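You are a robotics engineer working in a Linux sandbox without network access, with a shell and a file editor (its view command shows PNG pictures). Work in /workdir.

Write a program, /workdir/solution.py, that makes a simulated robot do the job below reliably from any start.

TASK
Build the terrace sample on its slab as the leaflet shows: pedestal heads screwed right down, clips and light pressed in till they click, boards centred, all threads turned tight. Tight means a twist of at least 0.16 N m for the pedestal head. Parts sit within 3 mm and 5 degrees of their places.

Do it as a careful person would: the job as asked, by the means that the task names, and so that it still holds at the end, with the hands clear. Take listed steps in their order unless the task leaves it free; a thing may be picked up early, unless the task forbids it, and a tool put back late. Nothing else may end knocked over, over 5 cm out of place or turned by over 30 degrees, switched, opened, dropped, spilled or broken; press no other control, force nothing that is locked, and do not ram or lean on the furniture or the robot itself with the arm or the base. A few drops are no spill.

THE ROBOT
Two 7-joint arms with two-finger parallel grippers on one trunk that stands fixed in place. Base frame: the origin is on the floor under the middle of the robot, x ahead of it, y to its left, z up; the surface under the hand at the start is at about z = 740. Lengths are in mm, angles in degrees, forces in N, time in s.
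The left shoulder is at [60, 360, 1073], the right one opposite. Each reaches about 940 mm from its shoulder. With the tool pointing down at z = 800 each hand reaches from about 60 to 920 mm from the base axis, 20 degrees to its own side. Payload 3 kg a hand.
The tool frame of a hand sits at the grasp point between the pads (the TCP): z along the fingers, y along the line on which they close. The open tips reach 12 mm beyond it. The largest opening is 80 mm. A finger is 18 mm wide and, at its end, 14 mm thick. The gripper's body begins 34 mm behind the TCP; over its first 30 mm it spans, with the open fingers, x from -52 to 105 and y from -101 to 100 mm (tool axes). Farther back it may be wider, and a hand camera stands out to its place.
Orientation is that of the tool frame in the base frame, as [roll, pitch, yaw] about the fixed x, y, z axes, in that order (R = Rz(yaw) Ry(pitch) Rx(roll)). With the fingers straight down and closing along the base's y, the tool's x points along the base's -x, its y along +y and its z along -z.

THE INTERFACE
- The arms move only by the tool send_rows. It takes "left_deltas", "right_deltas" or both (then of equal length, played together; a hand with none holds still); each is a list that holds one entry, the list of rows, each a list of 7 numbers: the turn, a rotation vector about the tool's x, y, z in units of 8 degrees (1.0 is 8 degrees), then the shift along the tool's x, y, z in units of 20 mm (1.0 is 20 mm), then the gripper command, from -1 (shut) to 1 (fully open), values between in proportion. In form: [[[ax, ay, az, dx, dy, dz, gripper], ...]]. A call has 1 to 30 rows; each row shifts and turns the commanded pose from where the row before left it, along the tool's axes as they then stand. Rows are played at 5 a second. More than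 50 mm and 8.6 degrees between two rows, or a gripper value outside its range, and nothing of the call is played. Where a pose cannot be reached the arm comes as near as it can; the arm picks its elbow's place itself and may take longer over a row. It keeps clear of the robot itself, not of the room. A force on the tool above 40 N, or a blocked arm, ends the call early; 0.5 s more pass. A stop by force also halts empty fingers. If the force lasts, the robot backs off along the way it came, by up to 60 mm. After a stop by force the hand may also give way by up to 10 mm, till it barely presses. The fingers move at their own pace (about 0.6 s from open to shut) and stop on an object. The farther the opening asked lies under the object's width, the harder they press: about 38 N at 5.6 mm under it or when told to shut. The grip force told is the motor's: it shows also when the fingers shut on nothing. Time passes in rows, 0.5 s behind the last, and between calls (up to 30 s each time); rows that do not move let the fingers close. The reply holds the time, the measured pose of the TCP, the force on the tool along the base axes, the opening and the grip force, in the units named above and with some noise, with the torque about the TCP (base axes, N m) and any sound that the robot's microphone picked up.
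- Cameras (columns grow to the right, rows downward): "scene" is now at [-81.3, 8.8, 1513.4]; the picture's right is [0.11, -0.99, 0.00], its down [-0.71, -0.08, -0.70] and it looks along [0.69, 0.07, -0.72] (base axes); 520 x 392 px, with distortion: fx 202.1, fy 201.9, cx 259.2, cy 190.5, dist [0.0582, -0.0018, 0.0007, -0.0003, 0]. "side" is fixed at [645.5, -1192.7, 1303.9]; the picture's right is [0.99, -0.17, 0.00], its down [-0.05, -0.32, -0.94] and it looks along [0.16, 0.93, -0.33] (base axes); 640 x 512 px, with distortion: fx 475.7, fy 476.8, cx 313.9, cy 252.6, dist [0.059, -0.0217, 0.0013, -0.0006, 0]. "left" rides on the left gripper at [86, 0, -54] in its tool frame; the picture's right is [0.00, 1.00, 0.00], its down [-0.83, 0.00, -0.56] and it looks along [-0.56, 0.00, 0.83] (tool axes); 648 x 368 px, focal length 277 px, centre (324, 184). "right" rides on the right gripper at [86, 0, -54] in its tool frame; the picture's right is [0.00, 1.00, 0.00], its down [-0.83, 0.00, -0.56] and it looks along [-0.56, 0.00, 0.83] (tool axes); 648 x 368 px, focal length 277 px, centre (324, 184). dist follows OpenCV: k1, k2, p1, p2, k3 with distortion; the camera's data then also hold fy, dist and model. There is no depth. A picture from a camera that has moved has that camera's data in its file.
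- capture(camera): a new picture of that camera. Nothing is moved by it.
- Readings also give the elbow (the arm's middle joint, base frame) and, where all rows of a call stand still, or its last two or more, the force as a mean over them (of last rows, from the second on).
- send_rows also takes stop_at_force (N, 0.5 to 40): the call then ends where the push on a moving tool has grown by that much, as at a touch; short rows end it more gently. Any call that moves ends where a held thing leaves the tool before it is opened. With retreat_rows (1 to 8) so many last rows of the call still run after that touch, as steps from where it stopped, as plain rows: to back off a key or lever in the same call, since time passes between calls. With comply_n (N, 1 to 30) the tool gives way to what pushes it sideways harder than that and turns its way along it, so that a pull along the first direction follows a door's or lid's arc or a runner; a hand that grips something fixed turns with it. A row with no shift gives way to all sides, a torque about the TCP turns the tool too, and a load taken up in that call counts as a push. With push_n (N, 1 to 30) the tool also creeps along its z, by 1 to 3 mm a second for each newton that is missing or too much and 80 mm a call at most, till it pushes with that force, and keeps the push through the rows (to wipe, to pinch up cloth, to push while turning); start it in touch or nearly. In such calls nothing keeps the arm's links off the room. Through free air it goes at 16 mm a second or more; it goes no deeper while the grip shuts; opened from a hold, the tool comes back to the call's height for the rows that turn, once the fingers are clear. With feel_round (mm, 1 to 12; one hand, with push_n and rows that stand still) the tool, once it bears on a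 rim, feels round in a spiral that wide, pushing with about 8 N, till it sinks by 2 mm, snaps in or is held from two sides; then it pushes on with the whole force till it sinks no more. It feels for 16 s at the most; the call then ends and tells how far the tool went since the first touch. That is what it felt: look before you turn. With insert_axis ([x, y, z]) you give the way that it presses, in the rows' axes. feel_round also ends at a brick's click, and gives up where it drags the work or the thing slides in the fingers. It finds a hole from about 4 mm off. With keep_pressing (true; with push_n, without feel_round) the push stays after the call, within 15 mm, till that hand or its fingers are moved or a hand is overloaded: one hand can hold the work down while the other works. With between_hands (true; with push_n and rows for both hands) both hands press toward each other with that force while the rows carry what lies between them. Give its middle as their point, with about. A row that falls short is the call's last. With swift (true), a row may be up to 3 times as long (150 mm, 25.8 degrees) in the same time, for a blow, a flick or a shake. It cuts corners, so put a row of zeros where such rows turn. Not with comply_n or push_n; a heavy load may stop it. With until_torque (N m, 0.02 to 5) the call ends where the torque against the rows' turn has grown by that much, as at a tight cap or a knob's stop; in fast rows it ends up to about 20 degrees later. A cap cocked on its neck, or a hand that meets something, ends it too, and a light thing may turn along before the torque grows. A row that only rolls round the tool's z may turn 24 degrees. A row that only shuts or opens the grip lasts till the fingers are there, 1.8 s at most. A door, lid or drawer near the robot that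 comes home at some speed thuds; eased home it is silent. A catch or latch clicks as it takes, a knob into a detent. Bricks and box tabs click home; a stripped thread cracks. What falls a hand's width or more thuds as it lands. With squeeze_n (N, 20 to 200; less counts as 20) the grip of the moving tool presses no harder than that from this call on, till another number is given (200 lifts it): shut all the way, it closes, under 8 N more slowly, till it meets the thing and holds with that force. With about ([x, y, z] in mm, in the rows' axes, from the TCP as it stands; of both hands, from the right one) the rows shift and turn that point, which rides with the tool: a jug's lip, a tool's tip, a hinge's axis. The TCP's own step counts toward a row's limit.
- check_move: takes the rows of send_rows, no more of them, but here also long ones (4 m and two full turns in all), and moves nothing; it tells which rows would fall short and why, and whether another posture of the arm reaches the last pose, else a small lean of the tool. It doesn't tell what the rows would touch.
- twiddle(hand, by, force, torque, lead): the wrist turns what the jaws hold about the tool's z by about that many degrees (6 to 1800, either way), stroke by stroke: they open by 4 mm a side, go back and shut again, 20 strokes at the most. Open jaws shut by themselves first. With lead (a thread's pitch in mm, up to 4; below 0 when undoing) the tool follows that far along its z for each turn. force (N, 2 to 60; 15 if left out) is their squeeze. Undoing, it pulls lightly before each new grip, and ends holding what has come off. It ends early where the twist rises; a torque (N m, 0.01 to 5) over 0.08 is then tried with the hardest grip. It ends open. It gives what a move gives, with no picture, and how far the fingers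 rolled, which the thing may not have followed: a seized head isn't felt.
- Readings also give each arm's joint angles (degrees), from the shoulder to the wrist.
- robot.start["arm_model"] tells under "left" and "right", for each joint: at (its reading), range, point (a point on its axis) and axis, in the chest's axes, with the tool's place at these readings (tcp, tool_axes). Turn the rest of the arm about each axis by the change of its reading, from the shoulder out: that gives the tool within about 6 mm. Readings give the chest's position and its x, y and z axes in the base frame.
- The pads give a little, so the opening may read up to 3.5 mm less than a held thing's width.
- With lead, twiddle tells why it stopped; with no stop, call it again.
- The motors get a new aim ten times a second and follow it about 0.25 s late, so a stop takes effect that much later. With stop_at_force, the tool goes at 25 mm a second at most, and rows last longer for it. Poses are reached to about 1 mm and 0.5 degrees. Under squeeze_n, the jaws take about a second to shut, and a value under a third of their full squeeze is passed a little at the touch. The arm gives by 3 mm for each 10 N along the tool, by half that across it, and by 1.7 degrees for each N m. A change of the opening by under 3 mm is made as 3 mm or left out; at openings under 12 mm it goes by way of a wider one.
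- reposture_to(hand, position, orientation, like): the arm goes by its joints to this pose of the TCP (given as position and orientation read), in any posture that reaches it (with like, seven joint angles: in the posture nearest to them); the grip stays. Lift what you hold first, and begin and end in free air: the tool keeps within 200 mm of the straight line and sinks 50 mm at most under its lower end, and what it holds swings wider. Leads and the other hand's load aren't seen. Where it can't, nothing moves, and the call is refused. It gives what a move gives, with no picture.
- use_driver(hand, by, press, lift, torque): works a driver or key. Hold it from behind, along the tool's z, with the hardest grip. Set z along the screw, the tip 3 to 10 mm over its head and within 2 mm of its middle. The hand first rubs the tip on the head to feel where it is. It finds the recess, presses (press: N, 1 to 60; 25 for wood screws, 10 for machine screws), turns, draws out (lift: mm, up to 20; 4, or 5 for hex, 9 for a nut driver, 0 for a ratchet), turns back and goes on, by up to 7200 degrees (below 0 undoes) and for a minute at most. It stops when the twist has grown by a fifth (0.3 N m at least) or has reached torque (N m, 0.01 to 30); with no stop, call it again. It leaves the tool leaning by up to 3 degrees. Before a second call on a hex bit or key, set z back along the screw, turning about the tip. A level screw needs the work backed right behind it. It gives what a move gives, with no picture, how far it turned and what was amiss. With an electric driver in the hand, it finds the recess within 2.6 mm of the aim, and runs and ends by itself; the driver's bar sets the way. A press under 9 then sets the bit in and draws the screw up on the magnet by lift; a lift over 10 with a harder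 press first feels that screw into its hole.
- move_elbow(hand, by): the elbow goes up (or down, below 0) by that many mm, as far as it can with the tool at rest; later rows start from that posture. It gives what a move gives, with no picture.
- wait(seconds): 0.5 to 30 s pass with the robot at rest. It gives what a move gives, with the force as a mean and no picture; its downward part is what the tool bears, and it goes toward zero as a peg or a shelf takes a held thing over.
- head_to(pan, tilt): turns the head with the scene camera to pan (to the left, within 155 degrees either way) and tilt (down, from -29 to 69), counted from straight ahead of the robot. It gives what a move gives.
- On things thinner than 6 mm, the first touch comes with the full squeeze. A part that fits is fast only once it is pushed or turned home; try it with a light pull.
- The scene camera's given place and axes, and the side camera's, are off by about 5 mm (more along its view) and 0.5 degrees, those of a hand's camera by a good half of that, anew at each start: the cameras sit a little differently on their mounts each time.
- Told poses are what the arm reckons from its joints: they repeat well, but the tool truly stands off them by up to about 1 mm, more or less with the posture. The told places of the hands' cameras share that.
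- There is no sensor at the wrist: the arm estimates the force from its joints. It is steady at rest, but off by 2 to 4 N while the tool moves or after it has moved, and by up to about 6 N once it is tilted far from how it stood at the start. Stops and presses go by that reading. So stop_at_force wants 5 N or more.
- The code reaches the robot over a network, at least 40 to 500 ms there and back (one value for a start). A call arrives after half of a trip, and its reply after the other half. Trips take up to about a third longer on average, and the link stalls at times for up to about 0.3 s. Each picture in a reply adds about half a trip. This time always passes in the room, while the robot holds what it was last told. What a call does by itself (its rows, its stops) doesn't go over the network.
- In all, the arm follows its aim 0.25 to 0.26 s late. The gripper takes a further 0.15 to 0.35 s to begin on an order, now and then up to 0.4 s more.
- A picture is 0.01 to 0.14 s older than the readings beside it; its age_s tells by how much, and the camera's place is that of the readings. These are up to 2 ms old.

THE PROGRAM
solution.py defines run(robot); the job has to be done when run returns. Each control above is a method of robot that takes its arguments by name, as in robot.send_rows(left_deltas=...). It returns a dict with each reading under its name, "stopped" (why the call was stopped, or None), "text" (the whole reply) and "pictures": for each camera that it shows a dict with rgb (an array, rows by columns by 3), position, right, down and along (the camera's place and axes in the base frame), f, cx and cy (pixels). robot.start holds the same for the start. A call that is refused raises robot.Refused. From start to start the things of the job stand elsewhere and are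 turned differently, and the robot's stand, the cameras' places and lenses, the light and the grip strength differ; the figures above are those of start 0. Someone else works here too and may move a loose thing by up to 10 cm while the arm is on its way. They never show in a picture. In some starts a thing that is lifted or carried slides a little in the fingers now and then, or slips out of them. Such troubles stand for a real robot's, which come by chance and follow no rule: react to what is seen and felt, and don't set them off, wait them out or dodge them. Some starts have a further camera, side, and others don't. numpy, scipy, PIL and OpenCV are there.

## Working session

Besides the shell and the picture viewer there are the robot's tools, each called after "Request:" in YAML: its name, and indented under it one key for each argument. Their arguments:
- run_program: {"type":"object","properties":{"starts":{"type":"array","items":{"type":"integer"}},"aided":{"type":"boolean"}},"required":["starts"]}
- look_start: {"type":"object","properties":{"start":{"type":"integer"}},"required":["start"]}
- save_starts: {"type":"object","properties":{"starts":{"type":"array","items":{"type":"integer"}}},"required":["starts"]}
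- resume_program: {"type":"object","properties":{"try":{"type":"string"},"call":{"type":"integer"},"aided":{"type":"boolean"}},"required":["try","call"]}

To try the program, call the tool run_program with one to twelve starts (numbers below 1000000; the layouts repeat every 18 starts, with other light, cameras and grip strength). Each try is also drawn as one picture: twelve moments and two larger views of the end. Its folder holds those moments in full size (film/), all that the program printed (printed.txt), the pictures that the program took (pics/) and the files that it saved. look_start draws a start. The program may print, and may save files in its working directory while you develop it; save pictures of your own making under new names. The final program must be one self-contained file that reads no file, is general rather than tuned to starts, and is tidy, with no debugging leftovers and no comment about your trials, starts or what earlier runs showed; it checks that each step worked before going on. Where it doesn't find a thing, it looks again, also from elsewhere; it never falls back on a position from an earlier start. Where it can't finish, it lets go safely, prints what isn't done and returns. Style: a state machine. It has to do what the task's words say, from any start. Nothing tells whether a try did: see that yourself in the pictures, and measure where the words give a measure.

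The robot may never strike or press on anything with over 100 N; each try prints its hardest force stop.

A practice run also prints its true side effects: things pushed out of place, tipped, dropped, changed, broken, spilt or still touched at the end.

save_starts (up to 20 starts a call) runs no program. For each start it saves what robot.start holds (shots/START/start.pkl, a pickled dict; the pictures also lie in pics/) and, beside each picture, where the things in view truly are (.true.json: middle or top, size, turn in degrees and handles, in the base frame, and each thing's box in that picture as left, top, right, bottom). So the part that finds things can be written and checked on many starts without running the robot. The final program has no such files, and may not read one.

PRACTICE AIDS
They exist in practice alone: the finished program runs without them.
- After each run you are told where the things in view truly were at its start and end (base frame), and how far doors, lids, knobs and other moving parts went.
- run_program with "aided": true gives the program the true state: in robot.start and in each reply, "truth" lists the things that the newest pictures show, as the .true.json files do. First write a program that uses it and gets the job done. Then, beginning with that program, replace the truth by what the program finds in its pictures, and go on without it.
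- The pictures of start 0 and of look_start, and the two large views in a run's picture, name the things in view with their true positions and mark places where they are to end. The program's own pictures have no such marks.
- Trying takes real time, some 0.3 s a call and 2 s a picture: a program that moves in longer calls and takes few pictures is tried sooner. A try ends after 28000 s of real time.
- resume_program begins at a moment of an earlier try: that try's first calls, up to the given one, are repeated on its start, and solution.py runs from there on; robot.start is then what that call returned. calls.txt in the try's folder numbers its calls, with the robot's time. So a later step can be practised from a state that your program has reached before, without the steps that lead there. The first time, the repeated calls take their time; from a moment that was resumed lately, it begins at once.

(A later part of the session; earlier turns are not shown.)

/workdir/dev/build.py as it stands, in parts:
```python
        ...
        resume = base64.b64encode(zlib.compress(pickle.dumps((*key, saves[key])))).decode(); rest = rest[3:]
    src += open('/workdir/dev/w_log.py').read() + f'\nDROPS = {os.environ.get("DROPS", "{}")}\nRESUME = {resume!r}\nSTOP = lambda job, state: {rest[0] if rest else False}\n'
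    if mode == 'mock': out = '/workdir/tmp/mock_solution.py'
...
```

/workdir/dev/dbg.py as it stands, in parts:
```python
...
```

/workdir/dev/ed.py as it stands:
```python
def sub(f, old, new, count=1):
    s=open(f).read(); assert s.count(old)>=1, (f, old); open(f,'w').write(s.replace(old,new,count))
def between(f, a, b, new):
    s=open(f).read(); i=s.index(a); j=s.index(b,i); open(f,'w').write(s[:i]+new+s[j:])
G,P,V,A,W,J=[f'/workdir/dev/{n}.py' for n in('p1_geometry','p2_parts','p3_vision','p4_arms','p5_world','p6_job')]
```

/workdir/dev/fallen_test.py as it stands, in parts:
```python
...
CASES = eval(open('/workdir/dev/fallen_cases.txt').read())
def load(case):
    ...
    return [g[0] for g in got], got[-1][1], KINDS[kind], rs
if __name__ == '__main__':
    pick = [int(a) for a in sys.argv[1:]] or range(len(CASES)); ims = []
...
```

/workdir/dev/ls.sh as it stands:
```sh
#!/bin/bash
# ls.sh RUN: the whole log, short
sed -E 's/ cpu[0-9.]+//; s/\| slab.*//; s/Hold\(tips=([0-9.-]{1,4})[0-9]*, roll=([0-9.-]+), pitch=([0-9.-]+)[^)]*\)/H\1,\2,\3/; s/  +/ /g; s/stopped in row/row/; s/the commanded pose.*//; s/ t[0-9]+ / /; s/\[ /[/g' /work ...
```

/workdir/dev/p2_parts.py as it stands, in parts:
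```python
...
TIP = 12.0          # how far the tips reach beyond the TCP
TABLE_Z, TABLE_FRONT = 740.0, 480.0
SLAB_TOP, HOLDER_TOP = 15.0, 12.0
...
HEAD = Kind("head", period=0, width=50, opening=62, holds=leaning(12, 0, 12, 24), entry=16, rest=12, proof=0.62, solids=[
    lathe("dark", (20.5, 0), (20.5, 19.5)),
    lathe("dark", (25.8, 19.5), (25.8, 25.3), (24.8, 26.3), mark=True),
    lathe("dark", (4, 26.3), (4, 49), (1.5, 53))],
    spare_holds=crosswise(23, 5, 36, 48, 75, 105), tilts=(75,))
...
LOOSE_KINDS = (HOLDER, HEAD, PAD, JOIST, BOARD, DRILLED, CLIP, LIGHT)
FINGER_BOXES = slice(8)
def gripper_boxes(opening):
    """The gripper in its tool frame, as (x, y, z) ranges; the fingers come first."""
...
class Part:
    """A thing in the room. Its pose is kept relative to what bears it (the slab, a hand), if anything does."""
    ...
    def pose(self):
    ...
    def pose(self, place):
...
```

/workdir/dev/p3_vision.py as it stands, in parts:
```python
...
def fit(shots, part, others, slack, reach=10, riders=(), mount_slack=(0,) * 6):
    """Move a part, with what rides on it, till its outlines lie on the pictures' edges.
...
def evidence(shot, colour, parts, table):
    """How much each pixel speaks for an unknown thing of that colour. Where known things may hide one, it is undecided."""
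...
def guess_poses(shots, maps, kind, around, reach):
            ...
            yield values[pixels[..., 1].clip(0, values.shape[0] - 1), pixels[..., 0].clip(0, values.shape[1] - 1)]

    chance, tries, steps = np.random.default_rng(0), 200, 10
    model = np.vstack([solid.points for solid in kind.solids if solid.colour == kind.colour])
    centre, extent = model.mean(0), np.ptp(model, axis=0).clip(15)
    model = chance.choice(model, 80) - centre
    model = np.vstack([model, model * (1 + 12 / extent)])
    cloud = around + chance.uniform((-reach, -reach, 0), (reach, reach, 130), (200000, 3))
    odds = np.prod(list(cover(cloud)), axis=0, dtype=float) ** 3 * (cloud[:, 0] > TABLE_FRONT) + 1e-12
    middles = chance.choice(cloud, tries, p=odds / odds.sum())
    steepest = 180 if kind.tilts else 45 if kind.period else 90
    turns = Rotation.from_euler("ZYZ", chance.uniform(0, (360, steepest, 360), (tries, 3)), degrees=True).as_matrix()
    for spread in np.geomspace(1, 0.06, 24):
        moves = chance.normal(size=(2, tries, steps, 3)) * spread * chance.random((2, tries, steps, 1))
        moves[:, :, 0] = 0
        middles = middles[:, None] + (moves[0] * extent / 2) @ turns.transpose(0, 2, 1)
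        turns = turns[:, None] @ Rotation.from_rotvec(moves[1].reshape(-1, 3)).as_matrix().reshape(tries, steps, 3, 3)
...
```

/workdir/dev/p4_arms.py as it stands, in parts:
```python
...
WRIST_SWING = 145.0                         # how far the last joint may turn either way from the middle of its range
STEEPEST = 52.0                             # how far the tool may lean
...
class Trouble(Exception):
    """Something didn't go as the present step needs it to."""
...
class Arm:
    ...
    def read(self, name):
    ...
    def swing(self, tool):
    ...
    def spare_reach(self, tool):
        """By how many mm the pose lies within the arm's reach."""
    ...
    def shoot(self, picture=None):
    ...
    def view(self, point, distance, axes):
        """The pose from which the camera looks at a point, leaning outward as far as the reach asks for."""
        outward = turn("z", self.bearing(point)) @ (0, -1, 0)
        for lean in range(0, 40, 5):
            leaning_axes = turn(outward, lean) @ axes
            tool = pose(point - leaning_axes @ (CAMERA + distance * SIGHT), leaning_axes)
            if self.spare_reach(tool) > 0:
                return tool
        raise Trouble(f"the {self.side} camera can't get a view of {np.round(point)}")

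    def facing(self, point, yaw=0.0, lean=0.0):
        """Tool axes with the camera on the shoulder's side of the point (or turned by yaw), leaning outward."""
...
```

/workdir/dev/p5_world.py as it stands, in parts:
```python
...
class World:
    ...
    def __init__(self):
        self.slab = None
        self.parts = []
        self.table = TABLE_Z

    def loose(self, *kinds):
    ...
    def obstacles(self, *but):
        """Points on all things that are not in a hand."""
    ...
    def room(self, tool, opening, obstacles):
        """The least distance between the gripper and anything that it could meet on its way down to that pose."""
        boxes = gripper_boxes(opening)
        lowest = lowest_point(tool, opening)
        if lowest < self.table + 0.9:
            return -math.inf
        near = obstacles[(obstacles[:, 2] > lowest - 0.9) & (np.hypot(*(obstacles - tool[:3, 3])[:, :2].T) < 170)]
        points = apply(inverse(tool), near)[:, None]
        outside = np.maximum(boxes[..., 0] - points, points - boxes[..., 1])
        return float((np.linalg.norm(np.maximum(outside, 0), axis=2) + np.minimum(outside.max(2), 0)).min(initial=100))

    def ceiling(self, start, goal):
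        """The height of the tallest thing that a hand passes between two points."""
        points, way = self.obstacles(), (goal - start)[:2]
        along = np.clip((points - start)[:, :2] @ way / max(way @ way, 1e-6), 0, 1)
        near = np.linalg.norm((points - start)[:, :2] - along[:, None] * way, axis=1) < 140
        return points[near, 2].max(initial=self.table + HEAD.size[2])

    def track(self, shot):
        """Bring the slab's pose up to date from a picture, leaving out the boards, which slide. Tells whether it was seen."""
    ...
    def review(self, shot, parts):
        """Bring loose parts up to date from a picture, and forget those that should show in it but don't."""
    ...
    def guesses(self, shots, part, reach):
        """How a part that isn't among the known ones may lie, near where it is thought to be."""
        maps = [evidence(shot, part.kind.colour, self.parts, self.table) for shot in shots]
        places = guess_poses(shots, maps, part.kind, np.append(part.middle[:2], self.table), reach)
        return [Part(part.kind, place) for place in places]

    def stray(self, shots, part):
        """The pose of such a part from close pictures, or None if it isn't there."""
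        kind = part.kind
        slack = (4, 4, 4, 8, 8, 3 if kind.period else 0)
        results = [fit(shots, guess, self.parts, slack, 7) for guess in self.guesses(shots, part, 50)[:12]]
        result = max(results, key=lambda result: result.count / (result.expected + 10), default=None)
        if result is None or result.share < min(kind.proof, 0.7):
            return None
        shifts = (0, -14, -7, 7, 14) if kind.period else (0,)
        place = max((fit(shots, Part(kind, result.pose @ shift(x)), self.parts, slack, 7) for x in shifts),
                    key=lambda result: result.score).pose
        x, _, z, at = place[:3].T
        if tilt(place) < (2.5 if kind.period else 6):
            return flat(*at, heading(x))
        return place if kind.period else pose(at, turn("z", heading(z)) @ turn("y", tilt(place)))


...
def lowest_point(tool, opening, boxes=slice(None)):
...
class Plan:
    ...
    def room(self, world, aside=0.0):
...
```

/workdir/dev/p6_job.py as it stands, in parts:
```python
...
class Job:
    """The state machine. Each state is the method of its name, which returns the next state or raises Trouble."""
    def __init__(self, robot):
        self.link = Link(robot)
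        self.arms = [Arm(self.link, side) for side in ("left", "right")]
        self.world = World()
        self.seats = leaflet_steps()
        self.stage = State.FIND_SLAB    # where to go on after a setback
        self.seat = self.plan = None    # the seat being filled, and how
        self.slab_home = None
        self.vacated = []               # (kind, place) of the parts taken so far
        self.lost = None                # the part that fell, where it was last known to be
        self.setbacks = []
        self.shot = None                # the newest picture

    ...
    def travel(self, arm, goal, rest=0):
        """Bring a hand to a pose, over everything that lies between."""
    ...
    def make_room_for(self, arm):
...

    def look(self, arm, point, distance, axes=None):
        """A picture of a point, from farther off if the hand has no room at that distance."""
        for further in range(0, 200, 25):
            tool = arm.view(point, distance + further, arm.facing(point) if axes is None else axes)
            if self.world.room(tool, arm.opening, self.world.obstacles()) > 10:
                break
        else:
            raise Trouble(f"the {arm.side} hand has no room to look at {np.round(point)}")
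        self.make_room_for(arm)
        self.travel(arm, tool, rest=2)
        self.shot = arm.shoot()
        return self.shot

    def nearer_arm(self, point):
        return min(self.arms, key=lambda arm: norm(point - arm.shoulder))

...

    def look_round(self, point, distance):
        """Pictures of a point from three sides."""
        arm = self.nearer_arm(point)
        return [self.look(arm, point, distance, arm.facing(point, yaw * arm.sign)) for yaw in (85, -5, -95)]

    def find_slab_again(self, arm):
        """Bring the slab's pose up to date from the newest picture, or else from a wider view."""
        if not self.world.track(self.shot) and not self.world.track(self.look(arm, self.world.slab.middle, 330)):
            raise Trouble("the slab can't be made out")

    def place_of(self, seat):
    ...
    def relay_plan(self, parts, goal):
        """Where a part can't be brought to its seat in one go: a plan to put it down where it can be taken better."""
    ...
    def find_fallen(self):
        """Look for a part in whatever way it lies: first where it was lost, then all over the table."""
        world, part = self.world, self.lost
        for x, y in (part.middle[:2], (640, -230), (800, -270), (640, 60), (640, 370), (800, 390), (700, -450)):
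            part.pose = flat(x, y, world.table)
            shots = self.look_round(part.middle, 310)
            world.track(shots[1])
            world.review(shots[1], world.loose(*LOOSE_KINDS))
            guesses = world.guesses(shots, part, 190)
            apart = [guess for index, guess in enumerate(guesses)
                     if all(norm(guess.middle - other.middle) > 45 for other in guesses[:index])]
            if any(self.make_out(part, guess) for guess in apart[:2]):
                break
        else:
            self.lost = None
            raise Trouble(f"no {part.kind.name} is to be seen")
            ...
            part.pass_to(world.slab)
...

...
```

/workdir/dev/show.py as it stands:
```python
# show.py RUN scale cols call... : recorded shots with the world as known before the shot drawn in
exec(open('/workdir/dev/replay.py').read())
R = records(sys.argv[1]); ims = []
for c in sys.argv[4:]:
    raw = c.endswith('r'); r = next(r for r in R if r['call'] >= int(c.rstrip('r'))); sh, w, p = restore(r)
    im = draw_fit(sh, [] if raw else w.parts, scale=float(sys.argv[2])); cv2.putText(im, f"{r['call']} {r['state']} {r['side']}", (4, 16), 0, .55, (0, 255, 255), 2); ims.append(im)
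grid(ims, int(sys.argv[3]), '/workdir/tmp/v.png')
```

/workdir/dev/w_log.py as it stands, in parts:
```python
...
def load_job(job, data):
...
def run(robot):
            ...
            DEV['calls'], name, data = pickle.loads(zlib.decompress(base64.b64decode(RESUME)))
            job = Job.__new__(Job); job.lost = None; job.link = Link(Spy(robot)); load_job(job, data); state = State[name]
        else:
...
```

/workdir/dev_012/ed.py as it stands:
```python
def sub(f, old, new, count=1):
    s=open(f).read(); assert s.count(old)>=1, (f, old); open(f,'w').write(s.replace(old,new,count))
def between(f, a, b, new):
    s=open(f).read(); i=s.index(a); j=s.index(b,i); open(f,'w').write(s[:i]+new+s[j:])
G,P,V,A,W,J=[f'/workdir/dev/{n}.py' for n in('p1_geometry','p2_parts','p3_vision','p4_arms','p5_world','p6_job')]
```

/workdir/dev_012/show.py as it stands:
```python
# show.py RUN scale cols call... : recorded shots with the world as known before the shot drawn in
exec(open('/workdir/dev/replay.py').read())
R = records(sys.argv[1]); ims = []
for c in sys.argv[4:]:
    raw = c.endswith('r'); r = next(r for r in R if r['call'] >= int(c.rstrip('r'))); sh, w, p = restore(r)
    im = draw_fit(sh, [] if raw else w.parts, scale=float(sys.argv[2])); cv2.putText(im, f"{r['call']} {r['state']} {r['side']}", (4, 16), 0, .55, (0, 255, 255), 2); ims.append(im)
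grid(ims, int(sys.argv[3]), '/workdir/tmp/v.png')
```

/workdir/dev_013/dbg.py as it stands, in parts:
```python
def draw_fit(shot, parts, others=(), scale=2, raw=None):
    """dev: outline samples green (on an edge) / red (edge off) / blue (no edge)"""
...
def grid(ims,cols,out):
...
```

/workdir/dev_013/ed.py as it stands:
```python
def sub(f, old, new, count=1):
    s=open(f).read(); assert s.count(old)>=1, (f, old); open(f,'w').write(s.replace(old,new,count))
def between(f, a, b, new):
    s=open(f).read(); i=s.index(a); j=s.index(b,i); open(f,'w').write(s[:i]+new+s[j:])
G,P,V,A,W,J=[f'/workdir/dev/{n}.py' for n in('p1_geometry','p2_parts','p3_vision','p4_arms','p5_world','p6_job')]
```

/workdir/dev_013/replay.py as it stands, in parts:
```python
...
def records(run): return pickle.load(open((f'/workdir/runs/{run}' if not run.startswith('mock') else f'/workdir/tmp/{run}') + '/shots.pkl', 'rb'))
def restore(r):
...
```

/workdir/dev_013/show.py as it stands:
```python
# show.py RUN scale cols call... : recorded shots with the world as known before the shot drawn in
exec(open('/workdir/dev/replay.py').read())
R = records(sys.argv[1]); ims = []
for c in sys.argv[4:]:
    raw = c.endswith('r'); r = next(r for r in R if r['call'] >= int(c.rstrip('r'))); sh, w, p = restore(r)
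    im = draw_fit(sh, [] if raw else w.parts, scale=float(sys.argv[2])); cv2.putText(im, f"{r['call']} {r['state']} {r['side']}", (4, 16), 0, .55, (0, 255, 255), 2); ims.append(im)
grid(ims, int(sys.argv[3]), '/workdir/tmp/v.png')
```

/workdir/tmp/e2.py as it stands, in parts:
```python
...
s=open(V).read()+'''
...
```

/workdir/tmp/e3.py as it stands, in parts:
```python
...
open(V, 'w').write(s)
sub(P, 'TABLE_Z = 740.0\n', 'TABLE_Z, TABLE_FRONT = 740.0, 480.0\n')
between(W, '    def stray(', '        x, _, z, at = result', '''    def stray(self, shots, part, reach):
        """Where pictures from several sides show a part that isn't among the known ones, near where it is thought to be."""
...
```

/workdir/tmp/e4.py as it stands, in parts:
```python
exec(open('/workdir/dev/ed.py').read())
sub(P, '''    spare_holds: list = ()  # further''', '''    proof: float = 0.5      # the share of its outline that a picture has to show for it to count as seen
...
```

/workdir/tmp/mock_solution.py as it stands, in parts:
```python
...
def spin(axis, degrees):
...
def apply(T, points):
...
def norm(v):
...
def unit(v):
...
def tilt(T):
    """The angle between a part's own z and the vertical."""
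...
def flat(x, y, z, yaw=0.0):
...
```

```bash
cd /workdir; cat > tmp/leaf.py <<'E'
exec(open('/workdir/dev/replay.py').read())
sift=cv2.SIFT_create()
for run in ['013_start9','013_start10','013_start12','013_start15','013_start17']:
    rs=[r for r in records(run) if r['state']=='CALIBRATE' or r['state']=='CARRY'][:22]; S=[restore(r)[0] for r in rs]; w=restore(rs[4])[1]
    F=[sift.detectAndCompute(cv2.cvtColor(s.raw,cv2.COLOR_RGB2GRAY),None) for s in S]; pts=[]
    for i,j in itertools.combinations(range(len(S)),2):
        if norm(S[i].camera[:3,3]-S[j].camera[:3,3])<80: continue
        for m,n in cv2.BFMatcher().knnMatch(F[i][1],F[j][1],k=2):
            if m.distance>.7*n.distance: continue
            rays=[(s.camera[:3,3],unit(s.camera[:3,:3]@[*((np.array(k.pt)-s.centre)/s.focus),1])) for s,k in((S[i],F[i][0][m.queryIdx]),(S[j],F[j][0][m.trainIdx]))]
            t=np.linalg.lstsq(np.column_stack([rays[0][1],-rays[1][1]]),rays[1][0]-rays[0][0],rcond=None)[0]
            a,b=(o+d*tt for (o,d),tt in zip(rays,t))
            if norm(a-b)<1.5 and 890<a[0]<1100 and 755<a[2]<1050 and -130<a[1]<290: pts.append(a)
    p=np.array(pts); A=np.column_stack([np.ones(len(p)),p[:,1]-80,p[:,2]-740]); k=np.ones(len(p),bool)
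    for th in (20,10,5,3,3): c=np.linalg.lstsq(A[k],p[k,0],rcond=None)[0]; k=abs(A@c-p[:,0])<th
    print(run,w.slab.at,len(p),k.sum(),'foot %.0f yaw %.1f slope %.2f'%(c[0],np.degrees(c[1]),c[2]),'zmax %.0f'%p[k,2].max())
E
python3 tmp/leaf.py
```

```text
013_start9 [715.8  62.6 739.8] 874 537 foot 896 yaw 0.7 slope 0.60 zmax 871
013_start10 [741.5  60.6 739.6] 905 470 foot 909 yaw 0.9 slope 0.56 zmax 869
013_start12 [707.9  79.7 739.6] 332 156 foot 901 yaw -0.5 slope 0.61 zmax 856
013_start15 [747.8  59.5 740.5] 881 368 foot 909 yaw -0.3 slope 0.57 zmax 863
013_start17 [746.   76.6 739.6] 805 254 foot 905 yaw -1.8 slope 0.68 zmax 872
```

```bash
cd /workdir; cat > tmp/e5.py <<'E'
exec(open('/workdir/dev/ed.py').read())
sub(W, '''        self.slab = None
        self.parts = []
        self.table = TABLE_Z
''', '''        self.slab = self.slab_home = None
        self.parts = []
        self.table = TABLE_Z
''')
sub(W, '''        if lowest < self.table + 0.9:
            return -math.inf
''', '''        if lowest < self.table + 0.9 or self.meets_leaflet(tool, boxes):
            return -math.inf
''')
sub(W, '''    def ceiling(''', '''    def meets_leaflet(self, tool, boxes):
        """Whether the gripper is in the space of the leaflet, which leans back behind the place where the slab stood."""
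        if self.slab_home is None:
            return False
        corners = apply(tool, [corner for box in boxes[-5:] for corner in itertools.product(*box)])
        x, y, z = (corners - self.slab_home[:3, 3]).T
        return bool(((x > 165 + 0.58 * z) & (abs(y) < 225)).any())

    def ceiling(''')
s = open(J).read()
s = s.replace('        self.slab_home = None\n', '').replace('self.slab_home', 'self.world.slab_home'); open(J, 'w').write(s)
sub('/workdir/dev/w_log.py', "load_job(job, data); state", "load_job(job, data); job.world.slab_home = job.__dict__.get('slab_home', getattr(job.world, 'slab_home', None)); state")
E
python3 tmp/e5.py
cat > tmp/leaf2.py <<'E'
exec(open('/workdir/dev/replay.py').read())
import re,collections
for run in sorted(glob.glob('/workdir/runs/01[23]_*')):
    run=run.split('/')[-1]; rs=[r for r in records(run) if r['state']=='SURVEY']
    if not rs: continue
    home=rs[0]['parts'][0][1][:3,3]; worst=[]
    for l in open(f'/workdir/runs/{run}/log2.txt'):
        m=re.match(r'  (\d+) (\w+) t\S+ (\w) n\d+ (\[.*?\]) (\[.*?\])',l)
        if m:
            T=pose(eval(m[4]),Rotation.from_euler('xyz',eval(m[5]),degrees=True).as_matrix())
            x,y,z=(apply(T,[c for b in gripper_boxes(50)[-5:] for c in itertools.product(*b)])-home).T
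            worst.append((round(float((165+.58*z-x)[abs(y)<225].min(initial=999))),m[1],m[2]))
    print(run,sorted(worst)[:2])
E
python3 tmp/leaf2.py
```

```text
012_start14 [(51, '159', 'GRASP'), (51, '160', 'GRASP')]
012_start16 [(137, '45', 'SCREW'), (137, '46', 'SCREW')]
012_start4 [(25, '302', 'DRAG'), (36, '301', 'DRAG')]
012_start5 [(-13, '333', 'DRAG'), (-4, '332', 'DRAG')]
012_start7 [(76, '60', 'SCREW'), (76, '61', 'SCREW')]
012_start8 [(67, '60', 'SCREW'), (67, '61', 'SCREW')]
013_start10 [(86, '107', 'SCREW'), (86, '110', 'SCREW')]
013_start11 [(78, '60', 'SCREW'), (78, '61', 'SCREW')]
013_start12 [(16, '293', 'GRASP'), (16, '294', 'GRASP')]
013_start14 [(52, '158', 'GRASP'), (52, '159', 'GRASP')]
013_start15 [(98, '109', 'SCREW'), (98, '110', 'SCREW')]
013_start16 [(83, '109', 'SCREW'), (83, '110', 'SCREW')]
013_start17 [(87, '60', 'SCREW'), (87, '61', 'SCREW')]
013_start9 [(34, '157', 'GRASP'), (34, '158', 'GRASP')]
```

```bash
cd /workdir; sed -n 1,200p dev/mock.py | cut -c1-200 | tail -32; cat > dev/mockall.sh <<'E'
#!/bin/bash
# mockall.sh LAYOUTS...: runs the mock on each, results in tmp/mockall.txt
cd /workdir; python3 dev/build.py mock >/dev/null; : > tmp/mockall.txt
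printf "%s\n" "$@" | OMP_NUM_THREADS=1 OPENBLAS_NUM_THREADS=1 xargs -P 2 -I{} sh -c 'python3 dev/mock.py {} > tmp/mock_{}.out 2>&1; echo "{}: $(tail -8 tmp/mock_{}.out | tr "\n" "|" | cut -c1-330)" >> tmp/mockall.txt'
E
chmod +x dev/mockall.sh; nohup dev/mockall.sh $(seq 0 17) >/dev/null 2>&1 &
sleep 3; cd /workdir; DROPS="{0:[0.5],1:[0.8],2:[0.7],3:[0.4]}" python3 dev/build.py resume 013_start9 31 CHOOSE "job.seats[3].part is not None or DEV['calls']>480"
```

```text
                                new = shift(z=depth) @ new; p.pose = new @ p.rel[side]
                                if stop_at_force and depth > 1.5: stopped = 'force asked'; a.aim = new
                                elif s.f > 40: stopped = f'load collision {p.kind.name} {p.at}'; a.aim = new
                else: s.tz = 0
                for q in s.w.parts:
                    if q not in s.held.values() and not (q.bearer and s.w.slab in s.held.values()) and norm(q.at - new[:3, 3]) < 330:
                        pts = apply(inverse(new), q.skin)[:, None]; B = gripper_boxes(width); deep = np.minimum(pts - B[..., 0], B[..., 1] - pts).min(2).max()
                        if deep > 0.5:
                            way = (new - old)[:3, 3]
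                            if stop_at_force and way[2] < 0: stopped = 'force asked'; a.aim = new; print('   mock: touched', q.kind.name, new[:3, 3])
                            elif q.kind.period and abs(way[2]) < 0.1 and norm(way) < 6: q.pose = pose(way * (0.55 if q.kind is JOIST else 1)) @ q.pose
                            elif abs(way[2]) > 10: print('   mock: COLLISION', q.kind.name, new[:3, 3], round(deep, 1))
                s.r.update({f'{side}_position': np.round(new[:3, 3], 1).tolist(), f'{side}_orientation': np.round(Rotation.from_matrix(new[:3, :3]).as_euler('xyz', degrees=True), 1).tolist(),
                            f'{side}_width': width, f'{side}_force': [0, 0, s.f], f'{side}_wrist_torque': [0, 0, s.tz]})
            if stopped: break
        s.t += 0.8 + (1 if squeeze_n else 0)
        return dict(s.r, clock=round(s.t, 1), stopped=stopped, text='\n'.join(text + [stopped] * bool(stopped)) or 'clock')
    def wait(s, seconds):
        return dict(s.r, clock=round(s.t, 1), stopped=None, text="clock")

    def capture(s, camera):
        a = s.arms[camera]; C = a.pose @ a.camera_seat; im = np.full((368 * 2, 648 * 2, 3), 190, np.uint8)
        pieces = [(apply(p.pose, d.points), RGB[d.colour] if d.colour else PLAIN[p.kind.name]) for p in s.w.parts for d in p.kind.solids]
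        pieces += [(apply(a.pose, block(None, *b).points), (200, 200, 200)) for b in gripper_boxes(a.width)[:8]]
        for pts, c in sorted(pieces, key=lambda q: q[0][:, 2].max()):
            q = apply(inverse(C), pts); q = q[q[:, 2] > 20]
            if len(q) > 3: cv2.fillConvexPoly(im, cv2.convexHull(np.int32(16 * (2 * ((324, 184) + 277.1 * q[:, :2] / q[:, 2:]) - 0.5))), c, shift=4)
        im = cv2.resize(im, (648, 368), interpolation=cv2.INTER_AREA)
        T = [dict(name=TRUE_NAME[p.kind.name], centre=(p.skin.max(0) + p.skin.min(0)) / 2, yaw=heading(p.pose[:, 0]), tilt=round(tilt(p.pose))) for p in s.w.parts]
        return dict(truth=T, pictures={camera: dict(rgb=im, position=C[:3, 3], right=C[:3, 0], down=C[:3, 1], along=C[:3, 2], f=277.1, cx=324., cy=184.)})
for k in map(int, sys.argv[1:]):
    os.chdir('/workdir'); m = Mock(k); os.makedirs(f'tmp/mock{k}', exist_ok=True); os.chdir(f'tmp/mock{k}'); DEV.update(calls=0, rec=[]); print('layout', k); S.run(m)
/workdir/solution.py 1837 lines
```

Request:
resume_program:
  try: "013_start9"
  call: 31
  aided: true

```text
start 9: the program ran to its end; ended at 607 s after 237 calls; force stops 0; side effects: none; picture: runs/016_start9/film.png
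truly, at the start (base frame, mm): pedestal slab middle [716.0, 63.0, 766.0], turned -98.0 degrees; joist pad middle [698.0, -282.0, 744.0], turned -91.0 degrees; joist pad middle [642.0, -376.0, 744.0], turned -79.0 degrees; joist pad middle [768.0, -291.0, 744.0], turned -100.0 degrees; joist pad middle [725.0, -383.0, 744.0], turned -104.0 degrees; aluminium joist middle [842.0, 392.0, 752.0], turned 2.0 degrees; aluminium joist middle [876.0, -261.0, 752.0], turned 10.0 degrees; reeded teak board middle [568.0, 372.0, 750.0], turned -92.0 degrees; drilled teak board middle [766.0, 364.0, 750.0], turned -90.0 degrees; reeded teak board middle [660.0, 359.0, 750.0], turned -95.0 degrees; pedestal head middle [715.0, -144.0, 766.0], turned -90.0 degrees; pedestal head middle [693.0, -217.0, 766.0], turned -95.0 degrees; pedestal head middle [794.0, -133.0, 766.0], turned -87.0 degrees; pedestal head middle [769.0, -219.0, 766.0], turned -85.0 degrees; board clip middle [566.0, -148.0, 754.0], turned -86.0 degrees; board clip middle [569.0, -196.0, 754.0], turned -86.0 degrees
truly, at the end (base frame, mm): pedestal slab middle [696.0, 64.0, 766.0], turned -98.0 degrees; joist pad middle [698.0, -282.0, 744.0], turned -91.0 degrees; joist pad middle [642.0, -376.0, 744.0], turned -79.0 degrees; joist pad middle [768.0, -291.0, 744.0], turned -100.0 degrees; joist pad middle [725.0, -383.0, 744.0], turned -104.0 degrees; aluminium joist middle [842.0, 392.0, 752.0], turned 2.0 degrees; aluminium joist middle [876.0, -261.0, 752.0], turned 10.0 degrees; reeded teak board middle [568.0, 372.0, 750.0], turned -92.0 degrees; drilled teak board middle [766.0, 364.0, 750.0], turned -90.0 degrees; reeded teak board middle [660.0, 359.0, 750.0], turned -95.0 degrees; pedestal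 head middle [726.0, -118.0, 767.0], turned -57.0 degrees; pedestal head middle [794.0, 132.0, 804.0], turned -61.0 degrees; pedestal head middle [794.0, -133.0, 766.0], turned -87.0 degrees; pedestal head middle [775.0, -93.0, 780.0], turned -79.0 degrees; board clip middle [566.0, -148.0, 754.0], turned -86.0 degrees; board clip middle [569.0, -196.0, 754.0], turned -86.0 degrees
51 log lines; last: [266] t607 PARK>DONE cpu0.0
CARRY: the head left the fingers
CARRY: the head left the fingers
FIND_FALLEN: the right camera can't get a view of [ 996. -477.  760.]
FIND_FALLEN: the right camera can't get a view of [1013. -455.  845.]
FIND_FALLEN: the right camera can't get a view of [1010. -431.  844.]
FIND_FALLEN: the right camera can't get a view of [1019. -451.  835.]
FIND_FALLEN: the right camera can't get a view of [1001. -477.  759.]
FIND_FALLEN: the right camera can't get a view of [ 996. -473.  763.]
FIND_FALLEN: the right camera can't get a view of [ 989. -470.  760.]
FIND_FALLEN: the right camera can't get a vi
```

```bash
cd /workdir; dev/ls.sh 016_start9 | head -32; python3 - <<'E'
exec(open('/workdir/dev/replay.py').read())
print([r['call'] for r in records('016_start9') if r['state']=='FIND_FALLEN'][:24])
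E
```

```text
[31] CHOOSE>SIGHT seat0 left head [714.3 -144. 739.7] H12,0,-12 turn 315 cost 17 
[31] SIGHT>GRASP head [714.2 -144.1 739.6] err [-0.8 -0.1 0.1] tilt 0.0/0
 ! practice drop at [746.9, -25.4, 853.2]
CARRY: the head left the fingers
[42] FIND_FALLEN>CHOOSE head [731.9 -93. 758.1] err [0.5 3.6 -2.3] tilt 71.2/71 
[55] CHOOSE>SIGHT seat0 left head [692.4 -217.5 739.6] H12,0,-24 turn 300 cost 30 
[55] SIGHT>GRASP head [693.1 -217.7 739.6] err [0.1 -0.7 0.1] tilt 0.0/0
[94] CHECK>CHOOSE head [794.2 130.6 777.5] err [0.2 -1.4 -0. ] tilt 0.0/0 
[96] CHOOSE>SIGHT seat1 right head [769.5 -219.7 739.5] H12,0,0 turn 30 cost 2 
[96] SIGHT>GRASP head [768.6 -219.6 739.4] err [-0.4 -0.6 -0.1] tilt 0.0/0
 ! practice drop at [771.6, -28.3, 872.3]
CARRY: the head left the fingers
FIND_FALLEN: the right camera can't get a view of [996. -477. 760.]
[107] FIND_FALLEN>RECOVER head [800. -270. 739.7] err [6. -137. 0.2] tilt 0.0/0 
FIND_FALLEN: the right camera can't get a view of [1013. -455. 845.]
[152] FIND_FALLEN>RECOVER head [800. -270. 739.7] err [6. -137. 0.2] tilt 0.0/0 
FIND_FALLEN: the right camera can't get a view of [1010. -431. 844.]
[167] FIND_FALLEN>RECOVER head [800. -270. 739.7] err [6. -137. 0.2] tilt 0.0/0 
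FIND_FALLEN: the right camera can't get a view of [1019. -451. 835.]
[182] FIND_FALLEN>RECOVER head [800. -270. 739.7] err [6. -137. 0.2] tilt 0.0/0 
FIND_FALLEN: the right camera can't get a view of [1001. -477. 759.]
[189] FIND_FALLEN>RECOVER head [800. -270. 739.7] err [6. -137. 0.2] tilt 0.0/0 
FIND_FALLEN: the right camera can't get a view of [996. -473. 763.]
[196] FIND_FALLEN>RECOVER head [800. -270. 739.7] err [6. -137. 0.2] tilt 0.0/0 
FIND_FALLEN: the right camera can't get a view of [989. -470. 760.]
[203] FIND_FALLEN>RECOVER head [800. -270. 739.7] err [6. -137. 0.2] tilt 0.0/0 
FIND_FALLEN: the right camera can't get a view of [987. -475. 760.]
[246] FIND_FALLEN>RECOVER head [800. -270. 739.7] err [6. -137. 0.2] tilt 0.0/0 
FIND_FALLEN: the right camera can't get a view of [1019. -450. 837.]
[253] FIND_FALLEN>GIVE_UP head [800. -270. 739.7] err [6. -137. 0.2] tilt 0.0/0 
Not done: head, head, head, pad, pad, pad, pad, joist, joist, clip, clip, clip, clip, clip, clip, board, board, drilled board, light
[266] GIVE_UP>PARK
[45, 47, 49, 51, 53, 55, 109, 111, 113, 115, 117, 119, 122, 124, 126, 129, 131, 133, 135, 137, 139, 141, 143, 145]
```

```bash
cd /workdir; python3 dev/show.py 016_start9 0.66 3 51 53 55 109r 111r 113r 115r 117r 119r 2>&1 | tail -1; cat tmp/mockall.txt | cut -c1-200
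```

```text
1: layout 1|147 log lines; last: [495] t888 PARK>DONE cpu0.1||
0: layout 0|147 log lines; last: [494] t879 PARK>DONE cpu0.1||
2: layout 2|142 log lines; last: [480] t862 PARK>DONE cpu0.1||
3: layout 3|147 log lines; last: [490] t877 PARK>DONE cpu0.1||
4: layout 4|154 log lines; last: [513] t936 PARK>DONE cpu0.1||
5: layout 5|149 log lines; last: [501] t914 PARK>DONE cpu0.0||
6: layout 6|147 log lines; last: [502] t904 PARK>DONE cpu0.0||
7: layout 7|147 log lines; last: [499] t901 PARK>DONE cpu0.1||
8: layout 8|147 log lines; last: [497] t888 PARK>DONE cpu0.1||
9: layout 9|147 log lines; last: [490] t876 PARK>DONE cpu0.1||
10: layout 10|147 log lines; last: [496] t890 PARK>DONE cpu0.1||
11: layout 11|147 log lines; last: [497] t896 PARK>DONE cpu0.0||
12: layout 12|147 log lines; last: [497] t897 PARK>DONE cpu0.0||
13: layout 13|142 log lines; last: [475] t851 PARK>DONE cpu0.1||
14: layout 14|147 log lines; last: [496] t893 PARK>DONE cpu0.0||
15: layout 15|142 log lines; last: [483] t871 PARK>DONE cpu0.0||
16: layout 16|142 log lines; last: [480] t857 PARK>DONE cpu0.0||
17: layout 17|147 log lines; last: [497] t893 PARK>DONE cpu0.1||
```

View /workdir/tmp/v.png

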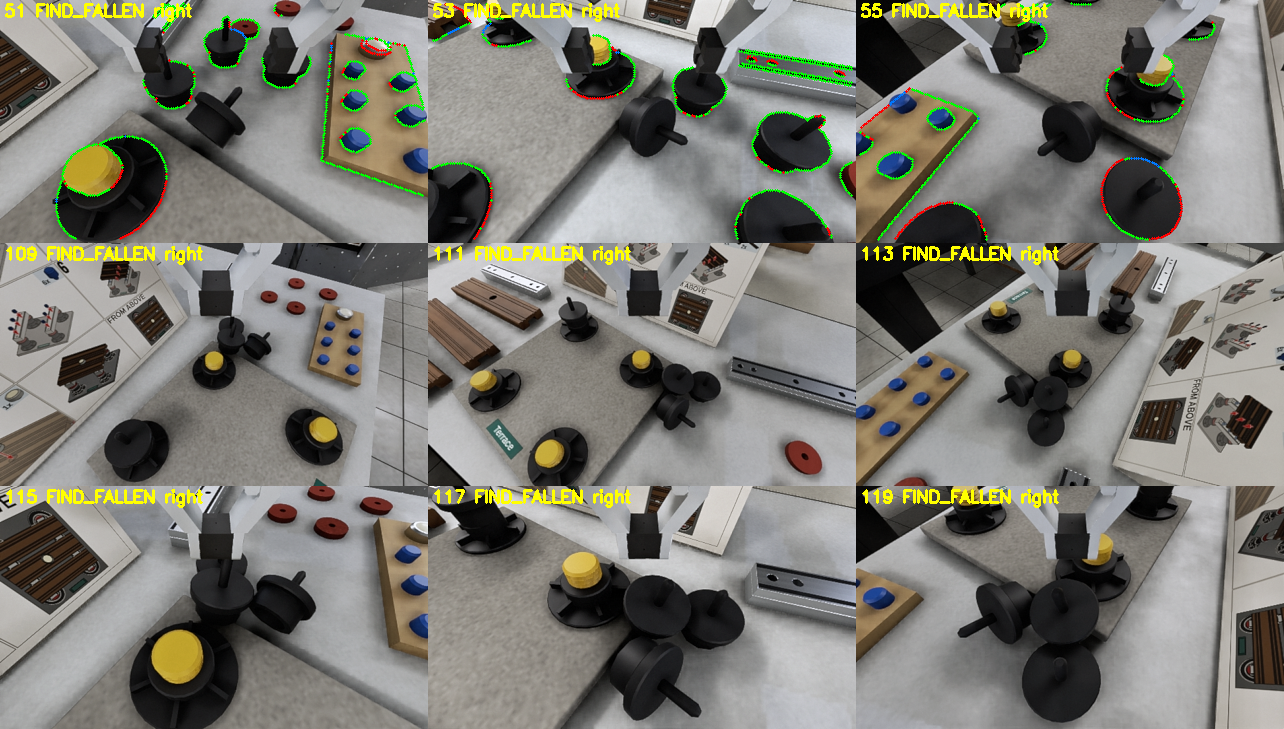

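```bash
cd /workdir; python3 - <<'E'
f='/workdir/dev/fallen_cases.txt'; s=open(f).read().rstrip()[:-1]
s+=""" ('016_start9', (51, 53, 55), 'head', (731, -96), 60, (731, -97, 71)),
 ('016_start9', (109, 111, 113), 'head', (771, -28), 190, (775, -93, 0)),
 ('016_start9', (115, 117, 119), 'head', (775, -93), 60, (775, -93, 0)),
]
"""; open(f,'w').write(s)
E
cat > tmp/d1.py <<'E'
__name__='x'
exec(open('/workdir/dev/fallen_test.py').read())
case=CASES[11]; shots,w,kind,rs=load(case); part=Part(kind,flat(*case[3],w.table))
print([(p.kind.name,np.int32(p.at).tolist(),int(tilt(p.pose))) for p in w.parts if p.kind is HEAD])
for g in w.guesses(shots,part,50)[:14]+[Part(kind,flat(775,-93,754.5))]:
    r=fit(shots,g,w.parts,(4,4,4,8,8,0),7); print(np.int32(g.at),int(tilt(g.pose)),'->',np.int32(r.pose[:3,3]),int(tilt(r.pose)),r.count,r.expected,round(r.share,2))
maps=[evidence(s,'dark',w.parts,w.table) for s in shots]
grid([cv2.resize(np.dstack([np.uint8(m[::-1,::-1]*255)]*3),(427,243)) for m in maps]+[cv2.resize(draw_fit(s,[Part(kind,r.pose)],w.parts,scale=1),(427,243)) for s in shots],3,'/workdir/tmp/v.png')
E
python3 tmp/d1.py
```

```text
Traceback (most recent call last):
  File "/workdir/tmp/d1.py", line 2, in <module>
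    exec(open('/workdir/dev/fallen_test.py').read())
    ~~~~^^^^^^^^^^^^^^^^^^^^^^^^^^^^^^^^^^^^^^^^^^^^
  File "<string>", line 1, in <module>
  File "<string>", line 3, in <module>
  File "<string>", line 275, in <module>
AttributeError: 'NoneType' object has no attribute '__dict__'. Did you mean: '__dir__'?
```

View /workdir/tmp/v.png

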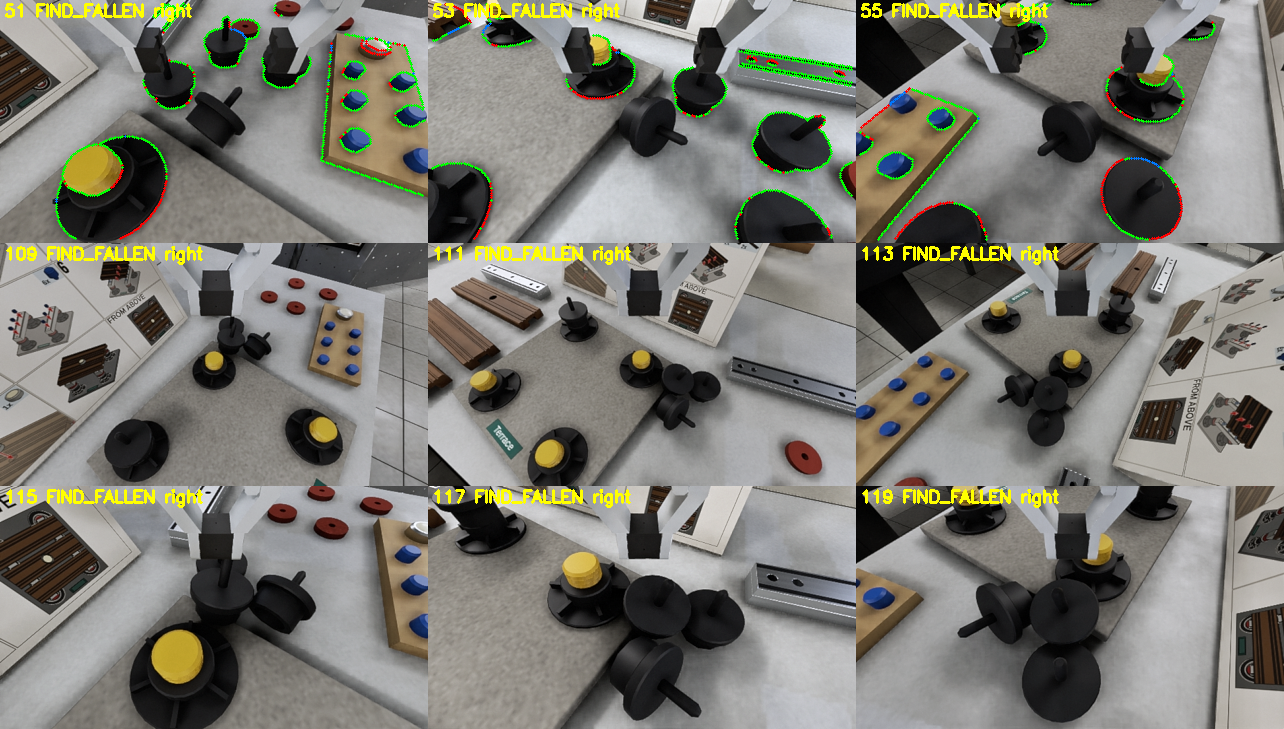

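```bash
cd /workdir; sed -i "s/^if __name__ == '__main__':/if 'fallen_test' in sys.argv[0]:/" dev/fallen_test.py; sed -i 1d tmp/d1.py; python3 tmp/d1.py
```

```text
[('head', [793, 131, 777], 0), ('head', [792, -132, 739], 0), ('head', [731, -93, 758], 71)]
[763 -73 768] 96 -> [762 -74 768] 94 15 155 0.1
[758 -85 769] 100 -> [759 -88 770] 100 29 125 0.23
[750 -87 756] 67 -> [751 -87 756] 62 15 161 0.09
[756 -72 754] 68 -> [758 -71 752] 61 16 190 0.08
[ 769 -104  782] 141 -> [766 -98 783] 142 73 151 0.48
[ 768 -111  769] 105 -> [ 766 -110  771] 104 23 106 0.22
[804 -77 764] 88 -> [803 -77 763] 87 10 193 0.05
[780 -68 762] 85 -> [781 -72 766] 89 23 169 0.14
[ 791 -107  758] 68 -> [ 789 -102  758] 59 31 168 0.18
[747 -95 761] 74 -> [749 -98 759] 74 12 136 0.09
[747 -83 773] 86 -> [747 -82 773] 84 10 121 0.08
[777 -67 779] 135 -> [776 -69 778] 138 14 185 0.08
[ 788 -107  773] 110 -> [ 788 -105  772] 104 16 176 0.09
[781 -66 754] 46 -> [781 -68 753] 43 16 174 0.09
[775 -93 754] 0 -> [774 -87 753] 12 98 146 0.67
```

```bash
cd /workdir; cat > tmp/d1.py <<'E'
exec(open('/workdir/dev/fallen_test.py').read())
for case in CASES:
    if case[4]>100: continue
    shots,w,kind,rs=load(case); part=Part(kind,flat(*case[3],w.table)); t=time.time()
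    G=w.guesses(shots,part,50); t1=time.time(); rr=[fit(shots,g,w.parts,(4,4,4,8,8,0),7) for g in G]
    o=np.argsort([-r.count/(r.expected+10) for r in rr])[:4]
    print(len(G),'%.1f %.1f'%(t1-t,time.time()-t1),case[5],[(int(i),np.int32(rr[i].pose[:3,3]).tolist(),int(tilt(rr[i].pose)),round(rr[i].share,2)) for i in o])
E
python3 tmp/d1.py
```

```text
56 1.3 3.4 (837, -95, 132) [(0, [836, -100, 776], 130, 0.9), (1, [839, -82, 743], 12, 0.4), (3, [822, -89, 776], 126, 0.37), (10, [850, -88, 753], 46, 0.36)]
49 1.3 2.9 (837, -95, 132) [(0, [836, -101, 776], 130, 0.89), (8, [839, -80, 747], 21, 0.48), (21, [833, -98, 786], 149, 0.32), (1, [841, -87, 746], 11, 0.32)]
17 1.2 1.0 (672, -82, 90) [(3, [670, -78, 748], 91, 0.89), (0, [670, -77, 747], 80, 0.86), (1, [672, -81, 753], 174, 0.7), (9, [673, -83, 743], 14, 0.61)]
69 1.3 4.3 (731, -97, 71) [(0, [731, -93, 758], 71, 0.89), (7, [732, -92, 761], 76, 0.37), (54, [721, -134, 772], 108, 0.29), (27, [715, -120, 769], 104, 0.25)]
61 1.3 3.6 (775, -93, 0) [(29, [774, -87, 753], 13, 0.65), (4, [766, -98, 783], 142, 0.48), (26, [765, -90, 786], 149, 0.41), (27, [783, -99, 785], 142, 0.29)]
```

```bash
cd /workdir; cat > tmp/e6.py <<'E'
exec(open('/workdir/dev/ed.py').read())
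sub(W, 'self.guesses(shots, part, 50)[:12]', 'self.guesses(shots, part, 50)[:60]')
between(J, '    def look_round(', '    def find_slab_again', '''    def look_round(self, point, distance):
        """Pictures of a point from three sides, or from those of them that the hand gets to."""
        arm = self.nearer_arm(point)
        views = [arm.facing(point, yaw * arm.sign) for yaw in (85, -5, -95)]
        return [self.look(arm, point, distance, axes) for axes in views if self.viewpoint(arm, point, distance, axes) is not None]

''')
between(J, '    def look(self', '    def nearer_arm', '''    def viewpoint(self, arm, point, distance, axes):
        """From where to look at a point: farther off if the hand has no room at that distance. None if from nowhere."""
        for further in range(0, 200, 25):
            tool = arm.view(point, distance + further, axes)
            if tool is None or self.world.room(tool, arm.opening, self.world.obstacles()) > 10:
                return tool
        return None

    def look(self, arm, point, distance, axes=None):
        tool = self.viewpoint(arm, point, distance, arm.facing(point) if axes is None else axes)
        if tool is None:
            raise Trouble(f"the {arm.side} camera can't get a view of {np.round(point)}")
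        self.make_room_for(arm)
        self.travel(arm, tool, rest=2)
        self.shot = arm.shoot()
        return self.shot

''')
sub(A, '''        raise Trouble(f"the {self.side} camera can't get a view of {np.round(point)}")
''', '''        return None
''')
sub(A, 'leaning outward as far as the reach asks for."""', 'leaning outward as far as the reach asks for, or None."""')
sub(J, '''            world.track(shots[1])
            world.review(shots[1], world.loose(*LOOSE_KINDS))
            guesses''', '''            for shot in shots[1:2]:
                world.track(shot)
                world.review(shot, world.loose(*LOOSE_KINDS))
            guesses''')
sub(W, '''        maps = [evidence(''', '''        if len(shots) < 2:
            return []
        maps = [evidence(''')
sub(V, '(cloud[:, 0] > TABLE_FRONT)', '(abs(cloud[:, 0] - 720) < 230)')
sub(P, 'TABLE_Z, TABLE_FRONT = 740.0, 480.0', 'TABLE_Z = 740.0')
sub(V, '(abs(cloud[:, 0] - 720) < 230)', '(cloud[:, 0] > TABLE_X[0]) * (cloud[:, 0] < TABLE_X[1])')
sub(P, 'TABLE_Z = 740.0', 'TABLE_Z = 740.0\nTABLE_X = (500.0, 950.0)    # the part of the table that the hands can work on')
E
python3 tmp/e6.py
cat > dev/jobload.py <<'E'
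"""load a saved job: job = load(RUN, CALL, STATE)"""
import glob, pickle, sys, time, io
exec(''.join(open(f).read() for f in sorted(glob.glob('/workdir/dev/p[0-9]_*.py'))) + open('/workdir/dev/w_log.py').read())
fit = _fit
def load(run, call, state):
    saves = pickle.load(open(f'/workdir/runs/{run}/saves.pkl', 'rb'))
    job = Job.__new__(Job); job.lost = None; job.link = None; load_job(job, saves[call, state])
    job.world.slab_home = job.__dict__.get('slab_home', getattr(job.world, 'slab_home', None)); return job
def why(job, part, goal):
    w = job.world; kind = part.kind
    for arm in job.arms:
        for hold in [*kind.holds, *kind.spare_holds]:
            tool = hold.tool(kind.opening); out = []
            for place, obst in ((part.pose, w.obstacles(part)), (goal, w.obstacles(part))):
                rows = []
                floor = apply(place, kind.skin)[:, 2].min() + 0.7 if tilt(place) > 2.5 else -math.inf
                for a in kind.turns:
                    T = place @ spin('z', a) @ tool
                    if tilt(T) < 180 - STEEPEST: continue
                    ok = [lowest_point(T, kind.opening, FINGER_BOXES) >= floor, arm.spare_reach(T) > 0 and abs(arm.swing(T)) < WRIST_SWING - 12]
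                    rows.append((all(ok), round(w.room(T, kind.opening, obst), 1), ok, int(180 - tilt(T))))
                out.append(max(rows, default=None))
            if out[0]: print(arm.side, round(hold.tips, 1), hold.pitch, out)
E
cat > tmp/d2.py <<'E'
exec(open('/workdir/dev/jobload.py').read())
job=load('016_start9',55,'CHOOSE'); p=job.lost; print(p.at,p.pose[:3,2]); goal=job.place_of(job.seats[0])
why(job,p,goal); pl=job.relay_plan([p],goal); print(pl and (pl.arm.side,pl.hold,pl.resting_place[:3,2:].T))
E
python3 tmp/d2.py | sed 's/np.True_/T/g;s/np.False_/F/g;s/True/T/g;s/False/F/g'
```

```text
[731.9 -93.  758.1] [-0.2 -0.9  0.3]
left 12 24 [(F, -inf, [T, F], 48), (T, 17.1, [T, T], 24)]
left 12 -24 [(F, -2.2, [T, F], 47), (T, 17.1, [T, T], 23)]
left 13.7 36 [(F, -13.4, [T, F], 35), (T, 17.2, [T, T], 36)]
left 13.7 -36 [(F, -1.0, [T, F], 37), (T, 17.2, [T, T], 36)]
left 13.0 48 [(F, -10.3, [T, F], 26), (T, 17.1, [T, T], 48)]
left 13.0 -48 [(F, 2.0, [T, F], 26), (T, 7.2, [T, T], 48)]
left 13.0 75 [(F, 5.6, [T, F], 14), None]
left 13.0 -75 [(T, 5.6, [T, T], 14), None]
left 15.6 105 [(F, 2.0, [T, F], 36), None]
left 15.6 -105 [(T, -7.7, [T, T], 33), None]
right 12 24 [(T, -inf, [T, T], 48), (F, 17.1, [T, F], 24)]
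right 12 -24 [(F, -2.2, [T, F], 47), (F, 17.1, [T, F], 24)]
right 13.7 36 [(T, -13.4, [T, T], 35), (T, 17.2, [T, T], 36)]
right 13.7 -36 [(F, -1.0, [T, F], 37), (T, 17.2, [T, T], 36)]
right 13.0 48 [(T, -10.3, [T, T], 26), (T, 17.1, [T, T], 48)]
right 13.0 -48 [(F, 2.0, [T, F], 26), (T, -0.2, [T, T], 48)]
right 13.0 75 [(T, 5.6, [T, T], 14), None]
right 13.0 -75 [(F, 5.6, [T, F], 14), None]
right 15.6 105 [(T, 2.0, [T, T], 36), None]
right 15.6 -105 [(F, -7.7, [T, F], 33), None]
('right', Hold(tips=13.012572337885782, roll=0, pitch=75, cost=37.5, depth=5), array([[  -1. ,    0. ,    0.3],
       [ 714.2, -144.1,  759.5]]))
```

```bash
cd /workdir; DROPS="{0:[0.5],2:[0.7],3:[0.4]}" python3 dev/build.py resume 013_start9 31 CHOOSE "job.seats[3].part is not None or DEV['calls']>480"
```

```text
/workdir/solution.py 1846 lines
```

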